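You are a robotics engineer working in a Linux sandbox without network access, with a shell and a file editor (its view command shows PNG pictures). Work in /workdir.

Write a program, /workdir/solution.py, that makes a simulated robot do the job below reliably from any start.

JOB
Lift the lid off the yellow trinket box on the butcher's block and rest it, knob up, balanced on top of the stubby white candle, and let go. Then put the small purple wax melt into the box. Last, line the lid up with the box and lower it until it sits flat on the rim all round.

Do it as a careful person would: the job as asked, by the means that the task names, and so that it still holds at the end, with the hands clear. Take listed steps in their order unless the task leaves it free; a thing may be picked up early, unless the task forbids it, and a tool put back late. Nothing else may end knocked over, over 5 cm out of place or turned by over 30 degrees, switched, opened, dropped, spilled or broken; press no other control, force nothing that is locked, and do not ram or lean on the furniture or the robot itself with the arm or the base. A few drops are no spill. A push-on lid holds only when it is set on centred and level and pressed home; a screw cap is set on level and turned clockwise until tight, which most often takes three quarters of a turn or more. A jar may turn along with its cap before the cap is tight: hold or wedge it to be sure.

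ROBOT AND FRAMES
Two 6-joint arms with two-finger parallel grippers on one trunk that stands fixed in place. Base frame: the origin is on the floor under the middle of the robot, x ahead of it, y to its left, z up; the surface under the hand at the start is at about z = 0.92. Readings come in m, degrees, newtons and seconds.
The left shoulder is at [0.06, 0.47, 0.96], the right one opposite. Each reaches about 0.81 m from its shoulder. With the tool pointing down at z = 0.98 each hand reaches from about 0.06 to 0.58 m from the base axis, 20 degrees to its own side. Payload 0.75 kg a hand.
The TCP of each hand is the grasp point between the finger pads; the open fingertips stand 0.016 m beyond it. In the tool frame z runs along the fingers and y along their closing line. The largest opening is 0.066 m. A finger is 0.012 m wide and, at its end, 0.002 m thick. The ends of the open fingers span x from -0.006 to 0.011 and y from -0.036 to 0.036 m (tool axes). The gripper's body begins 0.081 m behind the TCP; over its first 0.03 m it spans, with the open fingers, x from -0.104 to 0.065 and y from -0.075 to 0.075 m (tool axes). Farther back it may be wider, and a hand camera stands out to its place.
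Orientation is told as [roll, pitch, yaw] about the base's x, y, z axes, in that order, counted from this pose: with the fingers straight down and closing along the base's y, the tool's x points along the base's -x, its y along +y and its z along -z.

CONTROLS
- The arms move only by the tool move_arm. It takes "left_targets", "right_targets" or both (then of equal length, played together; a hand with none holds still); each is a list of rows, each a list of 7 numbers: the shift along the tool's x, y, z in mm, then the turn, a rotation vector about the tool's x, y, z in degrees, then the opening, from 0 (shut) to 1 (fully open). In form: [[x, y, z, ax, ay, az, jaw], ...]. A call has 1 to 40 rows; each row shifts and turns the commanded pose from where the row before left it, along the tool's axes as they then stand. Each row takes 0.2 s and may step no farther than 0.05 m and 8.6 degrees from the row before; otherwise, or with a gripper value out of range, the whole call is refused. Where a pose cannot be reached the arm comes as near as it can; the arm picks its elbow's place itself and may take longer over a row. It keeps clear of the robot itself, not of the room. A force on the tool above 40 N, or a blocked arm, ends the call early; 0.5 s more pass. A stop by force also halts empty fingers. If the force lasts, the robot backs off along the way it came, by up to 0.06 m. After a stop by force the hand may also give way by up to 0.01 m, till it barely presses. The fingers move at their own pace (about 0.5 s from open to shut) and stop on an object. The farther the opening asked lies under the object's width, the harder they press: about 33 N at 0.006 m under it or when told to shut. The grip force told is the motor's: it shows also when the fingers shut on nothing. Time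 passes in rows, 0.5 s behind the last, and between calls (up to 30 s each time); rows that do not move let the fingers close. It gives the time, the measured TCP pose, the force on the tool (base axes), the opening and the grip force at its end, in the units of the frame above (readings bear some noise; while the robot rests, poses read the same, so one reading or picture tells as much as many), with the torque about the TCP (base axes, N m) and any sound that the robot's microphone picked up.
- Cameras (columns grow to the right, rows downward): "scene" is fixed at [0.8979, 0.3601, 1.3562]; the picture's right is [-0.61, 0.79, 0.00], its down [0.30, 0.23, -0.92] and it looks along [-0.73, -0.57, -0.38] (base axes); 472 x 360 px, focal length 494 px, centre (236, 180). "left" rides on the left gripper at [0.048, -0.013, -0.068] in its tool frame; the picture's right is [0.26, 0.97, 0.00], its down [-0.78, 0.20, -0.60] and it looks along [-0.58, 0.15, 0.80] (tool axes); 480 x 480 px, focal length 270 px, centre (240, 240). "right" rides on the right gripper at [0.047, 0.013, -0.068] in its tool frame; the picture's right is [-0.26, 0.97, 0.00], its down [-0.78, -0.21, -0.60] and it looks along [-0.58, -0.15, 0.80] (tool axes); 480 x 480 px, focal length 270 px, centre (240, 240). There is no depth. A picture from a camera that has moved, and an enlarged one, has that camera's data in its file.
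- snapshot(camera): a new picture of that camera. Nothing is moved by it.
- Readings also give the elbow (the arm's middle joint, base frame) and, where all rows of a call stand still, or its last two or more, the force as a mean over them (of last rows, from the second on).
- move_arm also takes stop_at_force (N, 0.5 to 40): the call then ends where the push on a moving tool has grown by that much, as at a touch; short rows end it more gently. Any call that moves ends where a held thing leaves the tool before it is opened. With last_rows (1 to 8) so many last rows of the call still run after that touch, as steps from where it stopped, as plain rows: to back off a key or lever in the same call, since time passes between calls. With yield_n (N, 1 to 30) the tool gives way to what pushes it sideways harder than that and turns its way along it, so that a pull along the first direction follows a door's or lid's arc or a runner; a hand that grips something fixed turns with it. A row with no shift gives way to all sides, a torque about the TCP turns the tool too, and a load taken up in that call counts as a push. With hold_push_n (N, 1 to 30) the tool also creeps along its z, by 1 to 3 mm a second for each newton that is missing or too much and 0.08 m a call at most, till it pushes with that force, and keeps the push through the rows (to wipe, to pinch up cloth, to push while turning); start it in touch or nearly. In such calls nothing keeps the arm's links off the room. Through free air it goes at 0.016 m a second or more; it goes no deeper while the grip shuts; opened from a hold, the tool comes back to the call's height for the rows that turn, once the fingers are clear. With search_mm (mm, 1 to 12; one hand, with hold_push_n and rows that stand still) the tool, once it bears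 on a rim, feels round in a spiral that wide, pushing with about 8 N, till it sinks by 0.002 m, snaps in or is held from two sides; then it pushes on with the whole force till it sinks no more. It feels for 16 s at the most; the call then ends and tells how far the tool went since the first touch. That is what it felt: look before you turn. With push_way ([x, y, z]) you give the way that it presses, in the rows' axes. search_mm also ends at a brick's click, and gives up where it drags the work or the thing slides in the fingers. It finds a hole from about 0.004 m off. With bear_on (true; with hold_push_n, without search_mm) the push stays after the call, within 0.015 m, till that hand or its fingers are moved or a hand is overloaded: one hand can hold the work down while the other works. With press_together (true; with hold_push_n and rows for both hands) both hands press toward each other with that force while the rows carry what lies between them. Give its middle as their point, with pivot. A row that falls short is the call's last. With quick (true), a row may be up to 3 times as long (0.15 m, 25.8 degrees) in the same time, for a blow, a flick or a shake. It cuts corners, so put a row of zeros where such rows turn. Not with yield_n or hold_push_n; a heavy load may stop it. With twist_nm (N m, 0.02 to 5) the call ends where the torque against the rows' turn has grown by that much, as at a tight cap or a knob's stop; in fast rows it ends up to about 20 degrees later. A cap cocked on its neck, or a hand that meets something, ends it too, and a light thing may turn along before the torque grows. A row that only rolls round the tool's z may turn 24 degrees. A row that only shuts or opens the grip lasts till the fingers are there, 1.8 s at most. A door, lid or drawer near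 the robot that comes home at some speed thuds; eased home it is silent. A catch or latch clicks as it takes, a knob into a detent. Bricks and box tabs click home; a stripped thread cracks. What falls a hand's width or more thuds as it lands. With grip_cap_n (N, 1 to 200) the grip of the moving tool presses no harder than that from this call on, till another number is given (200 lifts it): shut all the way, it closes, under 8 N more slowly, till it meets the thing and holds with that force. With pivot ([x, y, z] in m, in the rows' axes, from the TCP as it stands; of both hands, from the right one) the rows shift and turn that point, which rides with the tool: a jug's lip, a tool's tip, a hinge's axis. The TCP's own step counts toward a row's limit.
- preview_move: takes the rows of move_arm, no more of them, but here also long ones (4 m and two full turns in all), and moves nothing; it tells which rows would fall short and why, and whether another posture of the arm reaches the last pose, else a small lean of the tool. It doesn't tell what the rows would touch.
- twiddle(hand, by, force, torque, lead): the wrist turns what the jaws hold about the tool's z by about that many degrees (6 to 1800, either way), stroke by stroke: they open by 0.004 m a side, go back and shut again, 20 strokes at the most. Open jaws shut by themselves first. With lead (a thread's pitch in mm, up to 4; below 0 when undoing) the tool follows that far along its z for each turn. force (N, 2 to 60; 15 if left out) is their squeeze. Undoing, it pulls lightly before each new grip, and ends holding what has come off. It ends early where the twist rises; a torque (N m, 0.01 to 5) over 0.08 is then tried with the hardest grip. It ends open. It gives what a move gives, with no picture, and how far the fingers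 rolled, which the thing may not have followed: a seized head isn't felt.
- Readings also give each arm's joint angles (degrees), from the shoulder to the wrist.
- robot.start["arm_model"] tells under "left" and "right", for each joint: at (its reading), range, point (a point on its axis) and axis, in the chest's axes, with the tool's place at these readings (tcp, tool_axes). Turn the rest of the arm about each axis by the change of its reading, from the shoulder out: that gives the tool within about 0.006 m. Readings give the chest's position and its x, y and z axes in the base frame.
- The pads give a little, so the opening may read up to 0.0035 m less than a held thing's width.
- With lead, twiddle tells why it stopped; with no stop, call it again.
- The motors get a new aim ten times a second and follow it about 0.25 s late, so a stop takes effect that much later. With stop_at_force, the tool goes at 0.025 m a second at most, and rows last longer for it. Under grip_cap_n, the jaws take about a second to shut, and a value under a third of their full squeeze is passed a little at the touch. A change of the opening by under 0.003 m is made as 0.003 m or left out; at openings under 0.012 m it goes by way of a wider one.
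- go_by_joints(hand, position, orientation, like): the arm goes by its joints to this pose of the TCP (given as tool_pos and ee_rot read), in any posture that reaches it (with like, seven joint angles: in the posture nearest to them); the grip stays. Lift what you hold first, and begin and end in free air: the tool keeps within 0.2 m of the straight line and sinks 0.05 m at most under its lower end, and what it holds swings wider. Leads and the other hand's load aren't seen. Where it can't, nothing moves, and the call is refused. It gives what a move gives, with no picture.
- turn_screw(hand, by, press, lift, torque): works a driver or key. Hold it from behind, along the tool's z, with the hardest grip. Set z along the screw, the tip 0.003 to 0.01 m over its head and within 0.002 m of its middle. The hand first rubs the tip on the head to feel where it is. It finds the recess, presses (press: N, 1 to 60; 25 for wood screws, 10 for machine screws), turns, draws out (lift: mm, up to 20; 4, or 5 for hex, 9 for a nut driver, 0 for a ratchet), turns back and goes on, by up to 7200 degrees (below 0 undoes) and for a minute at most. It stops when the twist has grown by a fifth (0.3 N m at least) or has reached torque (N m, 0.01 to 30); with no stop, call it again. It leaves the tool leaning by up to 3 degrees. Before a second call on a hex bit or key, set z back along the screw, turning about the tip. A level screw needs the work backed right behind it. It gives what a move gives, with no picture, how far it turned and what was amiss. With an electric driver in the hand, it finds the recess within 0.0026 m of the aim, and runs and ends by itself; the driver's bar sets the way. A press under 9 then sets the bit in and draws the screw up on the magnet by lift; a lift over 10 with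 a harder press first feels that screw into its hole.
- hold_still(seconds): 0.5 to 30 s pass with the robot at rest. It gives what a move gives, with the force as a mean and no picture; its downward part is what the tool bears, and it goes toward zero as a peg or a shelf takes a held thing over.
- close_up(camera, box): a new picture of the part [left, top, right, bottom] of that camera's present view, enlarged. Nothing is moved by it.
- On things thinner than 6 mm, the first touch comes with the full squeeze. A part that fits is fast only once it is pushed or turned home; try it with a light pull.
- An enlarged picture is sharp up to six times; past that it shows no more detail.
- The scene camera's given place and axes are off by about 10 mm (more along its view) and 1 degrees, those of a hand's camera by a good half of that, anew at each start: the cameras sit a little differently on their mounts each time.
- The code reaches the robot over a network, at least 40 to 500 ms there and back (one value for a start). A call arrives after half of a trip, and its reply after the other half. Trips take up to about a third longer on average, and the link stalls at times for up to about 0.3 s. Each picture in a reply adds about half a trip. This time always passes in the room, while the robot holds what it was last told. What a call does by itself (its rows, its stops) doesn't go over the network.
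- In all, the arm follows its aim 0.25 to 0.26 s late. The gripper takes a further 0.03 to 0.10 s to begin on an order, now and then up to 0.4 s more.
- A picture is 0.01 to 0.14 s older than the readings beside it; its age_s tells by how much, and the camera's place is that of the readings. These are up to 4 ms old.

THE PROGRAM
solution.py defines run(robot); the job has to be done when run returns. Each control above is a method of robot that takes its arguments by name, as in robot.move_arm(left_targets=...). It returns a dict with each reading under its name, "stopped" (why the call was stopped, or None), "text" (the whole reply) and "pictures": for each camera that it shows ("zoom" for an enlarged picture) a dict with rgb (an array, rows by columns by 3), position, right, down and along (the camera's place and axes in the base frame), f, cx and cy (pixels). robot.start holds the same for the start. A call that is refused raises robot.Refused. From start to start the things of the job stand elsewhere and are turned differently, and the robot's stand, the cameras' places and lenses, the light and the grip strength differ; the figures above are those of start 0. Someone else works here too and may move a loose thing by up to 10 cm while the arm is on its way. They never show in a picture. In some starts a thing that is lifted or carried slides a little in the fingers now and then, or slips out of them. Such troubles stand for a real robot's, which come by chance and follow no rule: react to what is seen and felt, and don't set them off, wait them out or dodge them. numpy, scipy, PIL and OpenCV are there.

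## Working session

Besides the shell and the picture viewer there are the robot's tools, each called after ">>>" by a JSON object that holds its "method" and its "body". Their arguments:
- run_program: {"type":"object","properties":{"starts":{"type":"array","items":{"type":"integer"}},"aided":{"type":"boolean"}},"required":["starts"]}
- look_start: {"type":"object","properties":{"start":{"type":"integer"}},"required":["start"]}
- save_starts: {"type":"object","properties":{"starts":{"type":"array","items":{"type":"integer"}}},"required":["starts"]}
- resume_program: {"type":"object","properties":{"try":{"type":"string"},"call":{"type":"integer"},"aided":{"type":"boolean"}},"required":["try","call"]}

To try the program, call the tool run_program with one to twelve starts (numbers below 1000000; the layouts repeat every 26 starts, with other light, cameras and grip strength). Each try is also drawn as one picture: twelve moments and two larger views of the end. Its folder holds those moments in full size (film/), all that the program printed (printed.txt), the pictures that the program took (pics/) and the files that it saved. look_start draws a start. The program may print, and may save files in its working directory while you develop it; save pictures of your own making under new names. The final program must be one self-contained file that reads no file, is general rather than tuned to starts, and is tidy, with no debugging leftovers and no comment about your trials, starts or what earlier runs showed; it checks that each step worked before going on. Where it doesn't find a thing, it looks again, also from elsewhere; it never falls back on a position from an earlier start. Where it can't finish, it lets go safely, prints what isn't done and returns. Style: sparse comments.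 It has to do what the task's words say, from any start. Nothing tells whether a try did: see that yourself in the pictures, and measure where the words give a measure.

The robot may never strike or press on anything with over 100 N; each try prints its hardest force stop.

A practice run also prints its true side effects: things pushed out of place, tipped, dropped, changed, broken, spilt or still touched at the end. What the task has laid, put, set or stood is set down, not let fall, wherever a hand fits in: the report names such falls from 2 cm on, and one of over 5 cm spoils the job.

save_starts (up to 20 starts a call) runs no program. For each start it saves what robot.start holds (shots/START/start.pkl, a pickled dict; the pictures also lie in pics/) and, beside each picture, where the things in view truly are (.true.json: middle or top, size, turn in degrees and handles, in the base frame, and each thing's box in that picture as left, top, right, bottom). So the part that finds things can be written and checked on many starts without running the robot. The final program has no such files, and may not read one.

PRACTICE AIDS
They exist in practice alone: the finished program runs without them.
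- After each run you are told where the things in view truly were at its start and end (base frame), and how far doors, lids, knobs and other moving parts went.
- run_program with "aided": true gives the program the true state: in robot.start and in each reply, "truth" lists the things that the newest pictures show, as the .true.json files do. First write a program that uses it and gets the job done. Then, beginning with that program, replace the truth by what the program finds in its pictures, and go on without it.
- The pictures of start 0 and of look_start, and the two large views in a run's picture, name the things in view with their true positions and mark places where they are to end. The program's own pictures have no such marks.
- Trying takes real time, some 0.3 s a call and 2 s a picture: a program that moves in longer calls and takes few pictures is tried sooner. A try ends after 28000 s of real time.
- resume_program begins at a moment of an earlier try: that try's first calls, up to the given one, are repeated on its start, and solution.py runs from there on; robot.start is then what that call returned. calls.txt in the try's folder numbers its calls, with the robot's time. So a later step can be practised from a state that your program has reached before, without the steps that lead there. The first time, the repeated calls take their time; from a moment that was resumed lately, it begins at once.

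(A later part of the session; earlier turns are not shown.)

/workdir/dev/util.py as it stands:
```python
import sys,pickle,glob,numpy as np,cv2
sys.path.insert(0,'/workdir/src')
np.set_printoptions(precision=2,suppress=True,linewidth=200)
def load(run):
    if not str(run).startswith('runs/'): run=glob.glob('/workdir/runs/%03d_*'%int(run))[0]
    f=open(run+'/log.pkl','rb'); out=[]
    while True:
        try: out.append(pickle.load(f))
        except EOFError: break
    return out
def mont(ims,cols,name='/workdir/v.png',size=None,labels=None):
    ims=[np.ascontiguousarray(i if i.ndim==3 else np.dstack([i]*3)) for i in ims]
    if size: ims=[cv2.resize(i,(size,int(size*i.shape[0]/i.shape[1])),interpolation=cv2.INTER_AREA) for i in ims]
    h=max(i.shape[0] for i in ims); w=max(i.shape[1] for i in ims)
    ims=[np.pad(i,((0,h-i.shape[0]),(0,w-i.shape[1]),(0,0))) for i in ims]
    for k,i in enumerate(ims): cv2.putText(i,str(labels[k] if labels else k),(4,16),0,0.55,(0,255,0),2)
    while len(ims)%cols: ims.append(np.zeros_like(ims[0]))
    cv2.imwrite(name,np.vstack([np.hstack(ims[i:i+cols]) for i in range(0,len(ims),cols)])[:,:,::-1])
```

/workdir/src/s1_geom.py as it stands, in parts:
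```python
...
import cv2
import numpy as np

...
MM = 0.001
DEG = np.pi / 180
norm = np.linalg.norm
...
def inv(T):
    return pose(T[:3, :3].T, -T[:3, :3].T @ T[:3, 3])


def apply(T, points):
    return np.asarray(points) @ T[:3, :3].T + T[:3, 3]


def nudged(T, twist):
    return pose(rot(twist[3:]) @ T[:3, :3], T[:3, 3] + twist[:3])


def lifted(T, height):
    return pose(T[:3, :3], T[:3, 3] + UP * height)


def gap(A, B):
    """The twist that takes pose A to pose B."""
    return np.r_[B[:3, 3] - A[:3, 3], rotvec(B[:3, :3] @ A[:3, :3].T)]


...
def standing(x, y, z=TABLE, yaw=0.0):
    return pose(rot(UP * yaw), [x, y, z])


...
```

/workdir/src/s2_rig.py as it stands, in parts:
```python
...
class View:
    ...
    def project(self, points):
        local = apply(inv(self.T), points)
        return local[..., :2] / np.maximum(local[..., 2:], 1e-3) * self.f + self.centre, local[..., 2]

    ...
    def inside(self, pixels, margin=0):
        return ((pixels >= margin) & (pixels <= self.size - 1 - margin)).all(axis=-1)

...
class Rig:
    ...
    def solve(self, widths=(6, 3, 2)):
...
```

```bash
cd /workdir; cat >> dev/ba.py <<'E'
def cached(s): return pickle.load(open('/workdir/dev/007_start%d.pkl'%s,'rb'))
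STARTS=[0,1,5,7,10,12,15,17,18,19,24,25]
E
cat > dev/t.py <<'E'
from ba import *
ims=[];lab=[]
for s in STARTS[::2]:
    rig,V,T=cached(s)
    Z=[v for v in V if v.zoom]
    for v in Z[:2]+Z[3:6]+Z[-6:-3]:
        ims.append(v.rgb); lab.append('%d %s'%(s,v.camera[0]))
mont(ims,8,size=230,labels=lab)
E
python3 dev/t.py
```

```text
(no output)
```

View /workdir/v.png

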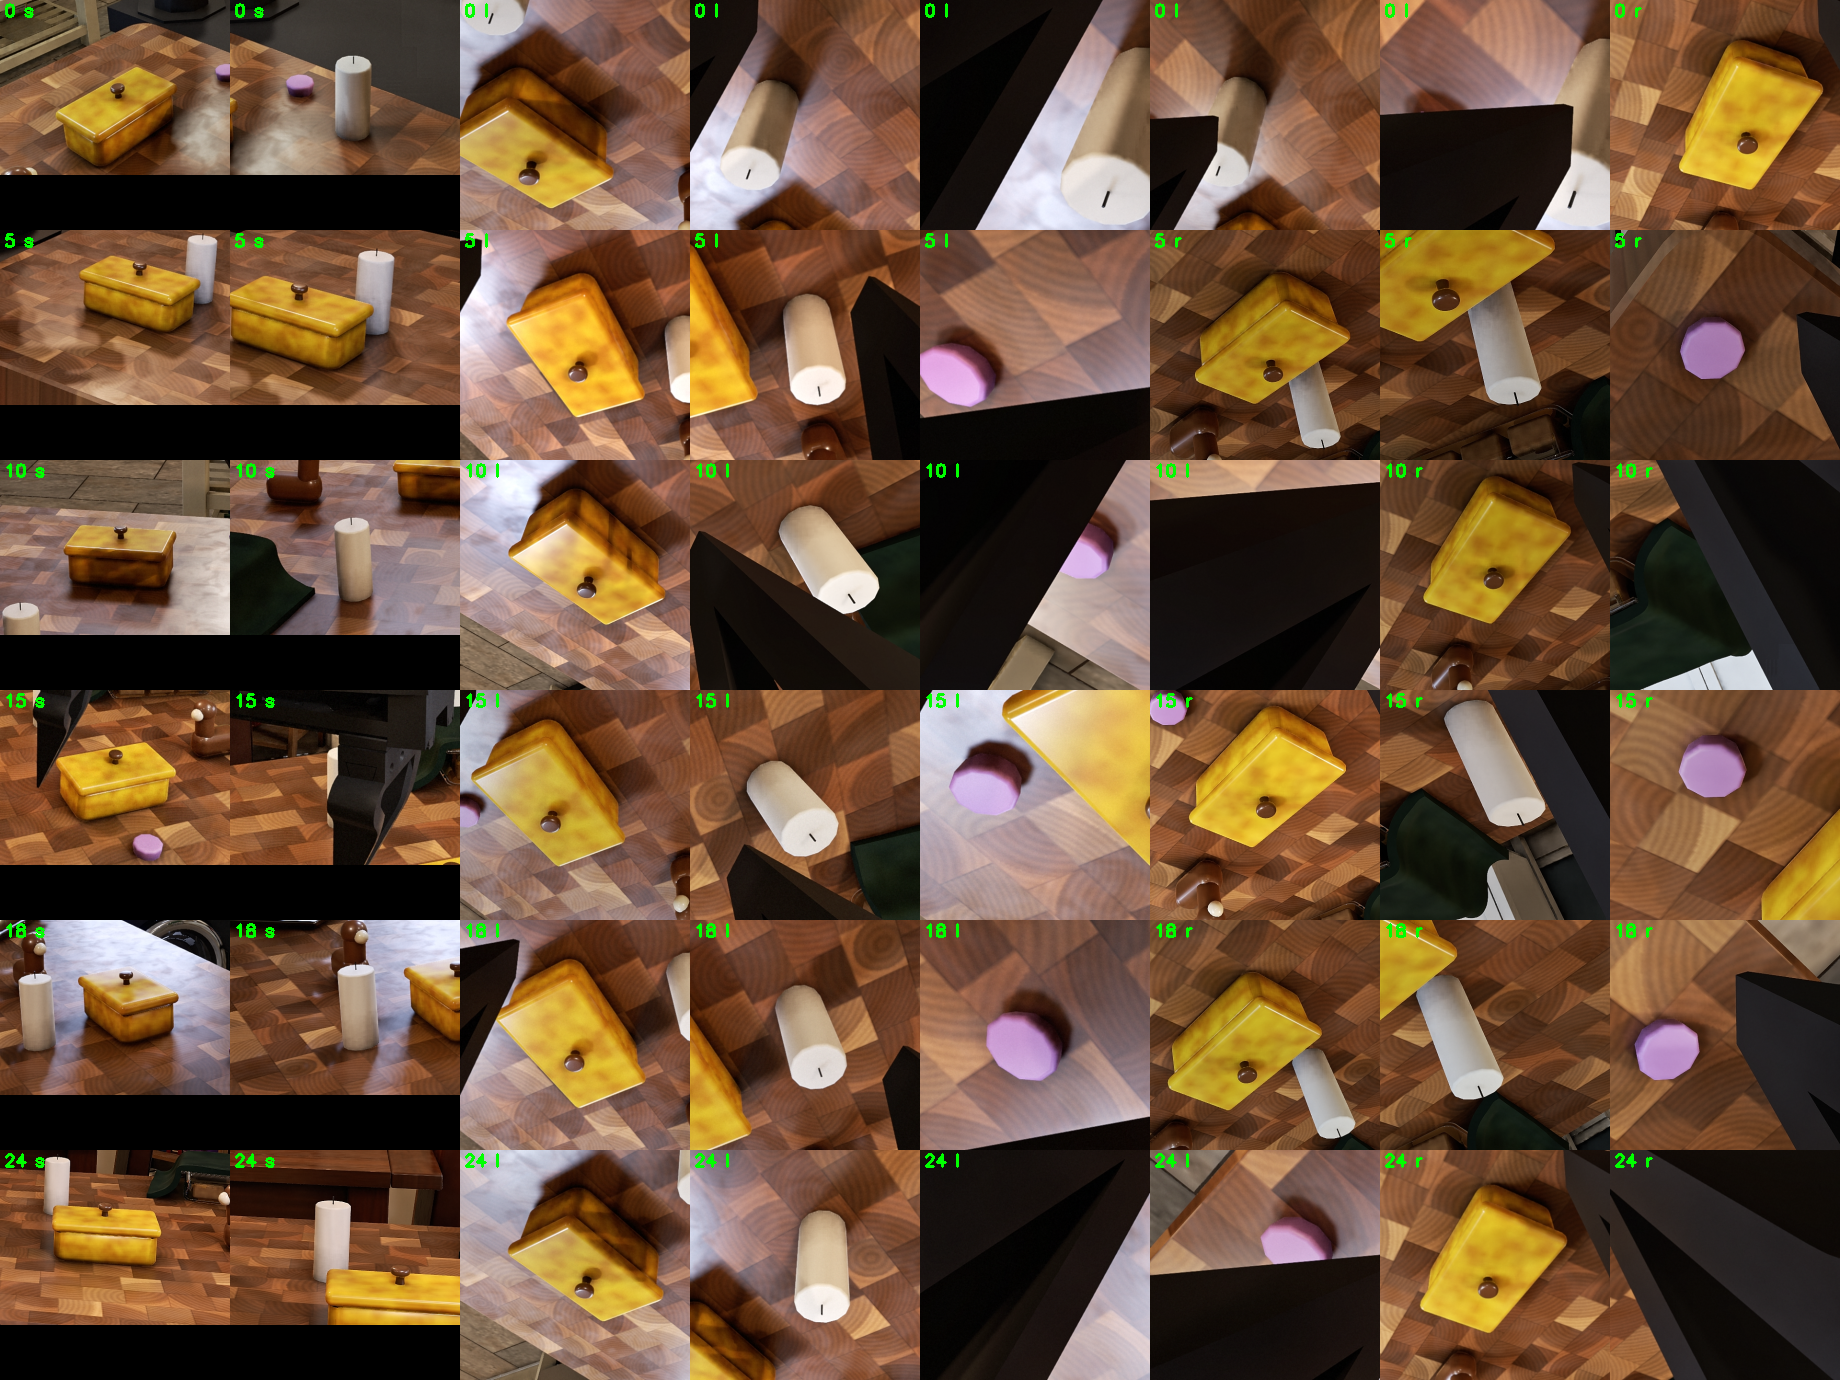

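```bash
cd /workdir; sed -i 's/^import numpy as np$/import numpy as np\nfrom scipy.ndimage import map_coordinates, uniform_filter1d\nfrom scipy.spatial import ConvexHull/' src/s1_geom.py; cat > src/s3_shapes.py <<'E'


# ---------------------------------------------------------------- shapes

class Solid:
    """A convex part of a thing or of the hand."""

    def __init__(self, points, colour=None):
        hull = ConvexHull(points)
        self.points, self.colour = np.asarray(points)[hull.vertices], colour
        self.planes = np.unique(hull.equations.round(5), axis=0)

    def distance(self, points):
        return (points @ self.planes[:, :3].T + self.planes[:, 3]).max(axis=-1)

    def crossing(self, eye, points, margin):
        """For sight lines through the points: where they enter the solid (1 is the point itself), or inf."""
        rate = (points - eye) @ self.planes[:, :3].T
        t = (margin - self.planes[:, :3] @ eye - self.planes[:, 3]) / np.where(rate == 0, 1e-12, rate)
        enter, leave = np.where(rate < 0, t, -np.inf).max(1), np.where(rate >= 0, t, np.inf).min(1)
        return np.where((enter < leave) & (leave > 0), enter, np.inf)


def turned(profile, colour, core=(0, 0), count=24):
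    """A profile of (radius, height) in mm, swept round a rectangle with half sides `core`."""
    a = (np.arange(count) + 0.5) * 2 * np.pi / count
    around = np.c_[np.cos(a), np.sin(a)]
    rings = [np.c_[np.sign(around) * core + r * around, np.full(count, z)] for r, z in profile]
    return Solid(np.vstack(rings) * MM, colour)


def rounded(radius, low, high, edge):
    a = np.linspace(0, np.pi / 2, 5)
    r, z = radius - edge + edge * np.cos(a), edge * np.sin(a) - edge
    return list(zip(r, low - z)) + list(zip(r, high + z))


def block(x, y, z):
    return Solid(np.array([[a, b, c] for a in x for b in y for c in z]) * MM)


def ramp(value, low, high):
    return np.clip((value - low) / (high - low), 0, 1)


def yellow(rgb):
    r, g, b = np.moveaxis(rgb, -1, 0)
    hue = (g - b) / np.maximum(r - b, 1)
    bright = ramp(hue, 0.56, 0.68) * ramp(g - b, 25, 55) * ramp(g - r, 25, 10)
    deep = ramp(hue, 0.36, 0.46) * ramp(b / np.maximum(g, 1), 0.42, 0.26) * ramp(r, 25, 50) * ramp(g - r, 0, -8)
    return np.maximum(bright, deep)


def purple(rgb):
    r, g, b = np.moveaxis(rgb, -1, 0)
    return ramp((np.minimum(r, b) - g) / (rgb.max(-1) + 60), 0.03, 0.08)


def white(rgb):
    r, g, b = np.moveaxis(rgb, -1, 0)
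    top = rgb.max(-1)
    return ramp(rgb.min(-1) / (top + 1), 0.5, 0.72) * ramp(top, 70, 120) * ramp(g - (r + b) / 2, -7, -2)


def brown(rgb):
    return ramp(rgb[..., 1], 150, 110) * ramp(rgb[..., 0] - rgb[..., 2], 2, 12) * (1 - yellow(rgb))
E
cat > src/s4_fit.py <<'E'


# ---------------------------------------------------------------- finding things

def outline(view, solid, T, spacing):
    """Points along the solid's outline in that view, with their pixels and outward normals."""
    points = apply(T, solid.points)
    pixels, depth = view.project(points)
    if depth.min() < 0.012:
        points = densified(points)
        points = points[view.project(points)[1] > 0.012]
        if len(points) < 4:
            return np.zeros((0, 3)), np.zeros((0, 2)), np.zeros((0, 2))
        pixels = view.project(points)[0]
    ring = cv2.convexHull(pixels.astype(np.float32), returnPoints=False).ravel()
    ring = np.r_[ring, ring[0]]
    along = np.r_[0, np.cumsum(norm(np.diff(points[ring], axis=0), axis=1) + 1e-9)]
    at = np.arange(spacing / 2, along[-1], spacing)
    spots = np.column_stack([np.interp(at, along, points[ring, k]) for k in range(3)])
    edge = np.diff(pixels[ring], axis=0)[np.searchsorted(along, at) - 1]
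    normals = edge[:, ::-1] * [1, -1] / (norm(edge, axis=1, keepdims=True) + 1e-9)
    return spots, view.project(spots)[0], normals


def densified(points):
    return np.vstack([points + k * (points[::-1] - points) for k in np.linspace(0, 0.5, 6)])


def visible(view, spots, solids, colour):
    """Which outline points are neither hidden nor seen against something of their own colour."""
    seen = np.ones(len(spots), bool)
    for solid, T in solids:
        local = inv(T)
        t = solid.crossing(apply(local, view.T[:3, 3]), apply(local, spots), 1.0 * MM if solid.colour else 2.5 * MM)
        seen &= np.isinf(t) if solid.colour is colour else t > 1
    return seen


def edges(view, solid, T, others, reach):
    """Outline points with the offset to the best edge nearby (m at the point) and its strength."""
    spacing = max(1.2 * MM, np.ptp(solid.points, axis=0).max() / 45)
    spots, pixels, normals = outline(view, solid, T, spacing)
    keep = view.inside(pixels, 4)
    keep[keep] = visible(view, spots[keep], others, solid.colour)
    if keep.sum() < 4:
        return None
    spots, pixels, normals = spots[keep], pixels[keep], normals[keep]
    scale = view.f / view.project(spots)[1]
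    step = np.maximum(0.5 / scale, reach / 14)[:, None]
    k = np.arange(-26, 27)
    across = normals[:, None, ::-1] * [1, -1]
    lines = pixels[:, None] + normals[:, None] * (k * step * scale[:, None])[..., None]
    rgb = np.mean([sample(view.rgb, lines + across * side) for side in (-1.2, 0, 1.2)], axis=0)
    tone = np.sqrt(rgb + 8)
    contrast = norm(tone[:, 4:] + tone[:, 3:-1] - tone[:, 1:-3] - tone[:, :-4], axis=-1)[:, 4:-4] / 2
    member = uniform_filter1d(solid.colour(rgb), 5, axis=1)
    falls = np.maximum(member[:, 2:-10] - member[:, 10:-2], 0)
    strength = contrast / (contrast + 2) * (0.15 + falls)
    offset = k[6:-6] * step
    score = strength * np.exp(-0.5 * (offset / np.maximum(reach * 0.7, 2 * step)) ** 2)
    best = score.argmax(1)[:, None]
    peak = score ** 4 * (np.abs(np.arange(score.shape[1]) - best) <= 3) + 1e-12
    return (spots, pixels, normals, scale, (peak * offset).sum(1) / peak.sum(1),
            np.take_along_axis(strength, best, 1).ravel())


def sample(image, pixels):
    pixels = pixels.astype(np.float32)
    return cv2.remap(image, pixels[..., 0], pixels[..., 1], cv2.INTER_LINEAR, borderMode=cv2.BORDER_REPLICATE) * 1.0


class Fit:
    """Pose of a thing from its outlines in several views. `freedom` is the prior spread of its twist."""

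    def __init__(self, parts, guess, views, freedom, around, reach=6 * MM):
        self.T = guess
        reaches = [r * MM for r in (12, 12, 9, 9, 6, 6, 6, 4, 4, 2.5, 2.5, 1.5, 1.5, 1, 1) if r * MM <= reach * 1.01]
        hiders = [around(v) for v in views]
        for reach in reaches:
            A, b = np.diag(1 / freedom ** 2), gap(self.T, guess) / freedom ** 2
            self.seen, self.hits = np.zeros(len(views)), np.zeros(len(views))
            for i, view in enumerate(views):
                for solid in parts:
                    others = hiders[i] + [(s, self.T) for s in parts if s is not solid]
                    found = edges(view, solid, self.T, others, reach) if solid.colour else None
                    if found is None:
                        continue
                    spots, pixels, normals, scale, offset, strength = found
                    slope = -((pixels - view.centre) * normals).sum(1) / view.f
                    way = np.c_[normals, slope] @ view.T[:3, :3].T
                    J = np.c_[way, np.cross(spots - self.T[:3, 3], way)]
                    noise = np.hypot(0.4 * MM, 0.6 / scale)
                    w = strength / noise ** 2 / (1 + (offset / np.maximum(0.6 * reach, noise)) ** 2) ** 2 / 4
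                    A += J.T @ (J * w[:, None])
                    b += J.T @ (w * offset)
                    self.seen[i] += len(spots)
                    self.hits[i] += ((np.abs(offset) < 2.2 * noise) & (strength > 0.2)).sum()
            self.T = nudged(self.T, np.linalg.solve(A, b))
        self.error = np.sqrt(np.diag(np.linalg.inv(A)))
        self.quality = self.hits.sum() / (self.seen.sum() + 10)
E
cat > dev/vis.py <<'E'
from ba import *
exec(open('/workdir/src/s3_shapes.py').read()); exec(open('/workdir/src/s4_fit.py').read())
def draw(v,items,col=(0,255,0),im=None):
    im=v.rgb.copy() if im is None else im
    for s,T in items:
        sp,px,n=outline(v,s,T,0.0008)
        for p in px[v.inside(px)]: im[int(round(p[1])),int(round(p[0]))]=col
    return im
FLAT=np.r_[0.05,0.05,1e-5,1e-5,1e-5,0.5]; FREE=np.r_[0.05,0.05,0.05,0.3,0.3,0.3]
E
cat > dev/t.py <<'E'
from vis import *
lid=[turned(rounded(4,5,15,4),yellow,(64,36.5)),turned(rounded(9,26,35,4),brown),turned([(4,15),(4,27)],brown)]
box=[turned([(7,0),(10,3),(10,39),(9,40)],yellow,(55,27.5))]
candle=[turned([(18.8,0),(18.8,82),(17,85)],white)]
melt=[turned([(14.5,0),(17.2,12),(16,14)],purple)]
ims=[]
for s in STARTS:
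    rig,V,T=cached(s); Z=[v for v in V if v.zoom]
    c=lambda n:T[n]['centre'][:2]
    Tb=standing(*c('yellow trinket box')); 
    fl=Fit(lid,lifted(Tb,0.035),Z,FREE,lambda v:[(box[0],Tb)],12*MM)
    fb=Fit(box,lifted(fl.T,-0.035),Z,FREE,lambda v:[(p,fl.T) for p in lid])
    o=[(p,fl.T) for p in lid]+[(box[0],fb.T)]
    fc=Fit(candle,standing(*c('stubby candle')),Z,FREE,lambda v:o,12*MM)
    fm=Fit(melt,standing(*c('lavender wax melt')),Z,FREE*[1,1,1,1e-4,1e-4,1e-4],lambda v:o,12*MM)
    print(s,*['%s %s %s %.2f|'%(n,gap(G,f.T)[:3]/MM,gap(G,f.T)[3:5+(n in 'lb')]/DEG,f.quality) for n,f,G in (('l',fl,lifted(Tb,0.035)),('b',fb,Tb),('c',fc,standing(*c('stubby candle'))),('m',fm,standing(*c('lavender wax melt'))))])
    if s in (0,5,15):
        for v in (Z[0],Z[3],Z[4],Z[-3]): ims.append(draw(v,o+[(candle[0],fc.T),(melt[0],fm.T)]))
mont(ims,4)
E
time python3 dev/t.py | sed 's/  */ /g'
```

```text
0 l [-4.58 3.02 2.87] [-0.4 -0.14 0.34] 0.82| b [-2.59 3.99 0.78] [ 2.51 -1.1 1.7 ] 0.65| c [-4.53 1.79 0.69] [-0.03 -0.06] 0.51| m [-4.06 2.08 -0.6 ] [0. 0.] 0.63|
1 l [ 2.55 -0.05 2.76] [ 0.24 -0.04 0.15] 0.82| b [3.1 0.54 1.7 ] [1.23 0.07 0.48] 0.82| c [ 1.7 -0.4 0.56] [0.27 0.05] 0.74| m [ 3.14 -0.34 -0.53] [0. 0.] 0.47|
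5 l [ 0.36 -0.04 2.54] [ 0.64 -0.19 -0.16] 0.81| b [ 1.41 -0.4 1.49] [-0.22 -0.01 0.02] 0.81| c [ 0.38 -0.51 0.12] [-0.05 0.12] 0.79| m [ 1.7 0.66 -0.5 ] [0. 0.] 0.97|
7 l [-0.31 -1.49 2.74] [ 0.61 0.01 -0.16] 0.74| b [ 0.27 -1.52 1.72] [ 0.08 0.03 -0.03] 0.79| c [ 0.45 -1.77 0.35] [-0.05 -0.01] 0.81| m [-0.32 -0.45 -0.67] [0. 0.] 0.76|
10 l [ 9.4 -0.65 2.13] [-0.58 -0.11 0.17] 0.85| b [11.46 0.63 1.32] [ 2.66 -1.45 1.18] 0.65| c [ 9.11 -1.91 0.23] [-0.21 -0.32] 0.48| m [10.68 -0.32 -0.55] [0. 0.] 0.61|
12 l [-2.82 -0.69 2.95] [ 0.42 -0.18 -0.22] 0.79| b [-2.13 -0.58 1.59] [ 1.91 -0.02 0.1 ] 0.82| c [-2.9 -1.26 0.63] [-0.12 -0.07] 0.84| m [-1.94 -0.53 -0.61] [0. 0.] 0.96|
15 l [5.3 1.73 2.46] [ 0.57 -0.06 0.22] 0.81| b [5.47 3.59 2.64] [5.13 0.25 0.77] 0.85| c [3.99 0.65 0.53] [0.05 0.06] 0.56| m [ 5.97 2.09 -0.65] [0. 0.] 0.76|
17 l [-2.93 2.16 2.43] [ 0.33 -0.34 0.2 ] 0.84| b [-2.44 2.95 2.3 ] [2.72 0.06 0.53] 0.80| c [-3.44 2.81 0.49] [ 0.07 -0.1 ] 0.86| m [-1.27 1.26 -0.77] [0. 0.] 0.72|
18 l [-2.37 6.95 2.59] [ 0.31 -0.13 0.37] 0.73| b [-1.51 6.34 1.33] [-0.85 0.6 0.31] 0.86| c [-2.82 6.59 0.28] [-0.01 0.09] 0.88| m [-0.9 5.46 -0.53] [0. 0.] 0.91|
19 l [ 2.35 -1.84 2.54] [ 0.87 -0.09 -0.31] 0.82| b [ 3.34 -1.91 1.44] [ 0.09 -0.02 0.02] 0.81| c [ 2.65 -2.14 0.43] [ 0.18 -0.12] 0.80| m [ 3.03 -1.58 -0.45] [0. 0.] 0.77|
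24 l [ 2.54 -1.35 2.8 ] [ 0.39 0.13 -0.07] 0.73| b [ 4.58 -0.91 1.55] [-0.17 -0.39 0.52] 0.60| c [ 3.41 -2.3 0.33] [ 0.02 -0.08] 0.69| m [ 4.03 -0.92 -0.54] [0. 0.] 0.64|
25 l [0.89 1.6 2.71] [ 0.32 0.12 -0.09] 0.78| b [1.96 1.67 1.92] [ 2.2 -0.41 0.2 ] 0.79| c [1.42 1.15 0.53] [0.17 0.08] 0.66| m [ 1.74 1.85 -0.65] [0. 0.] 0.76|
real	0m9.807s
user	0m9.741s
sys	0m0.224s
```

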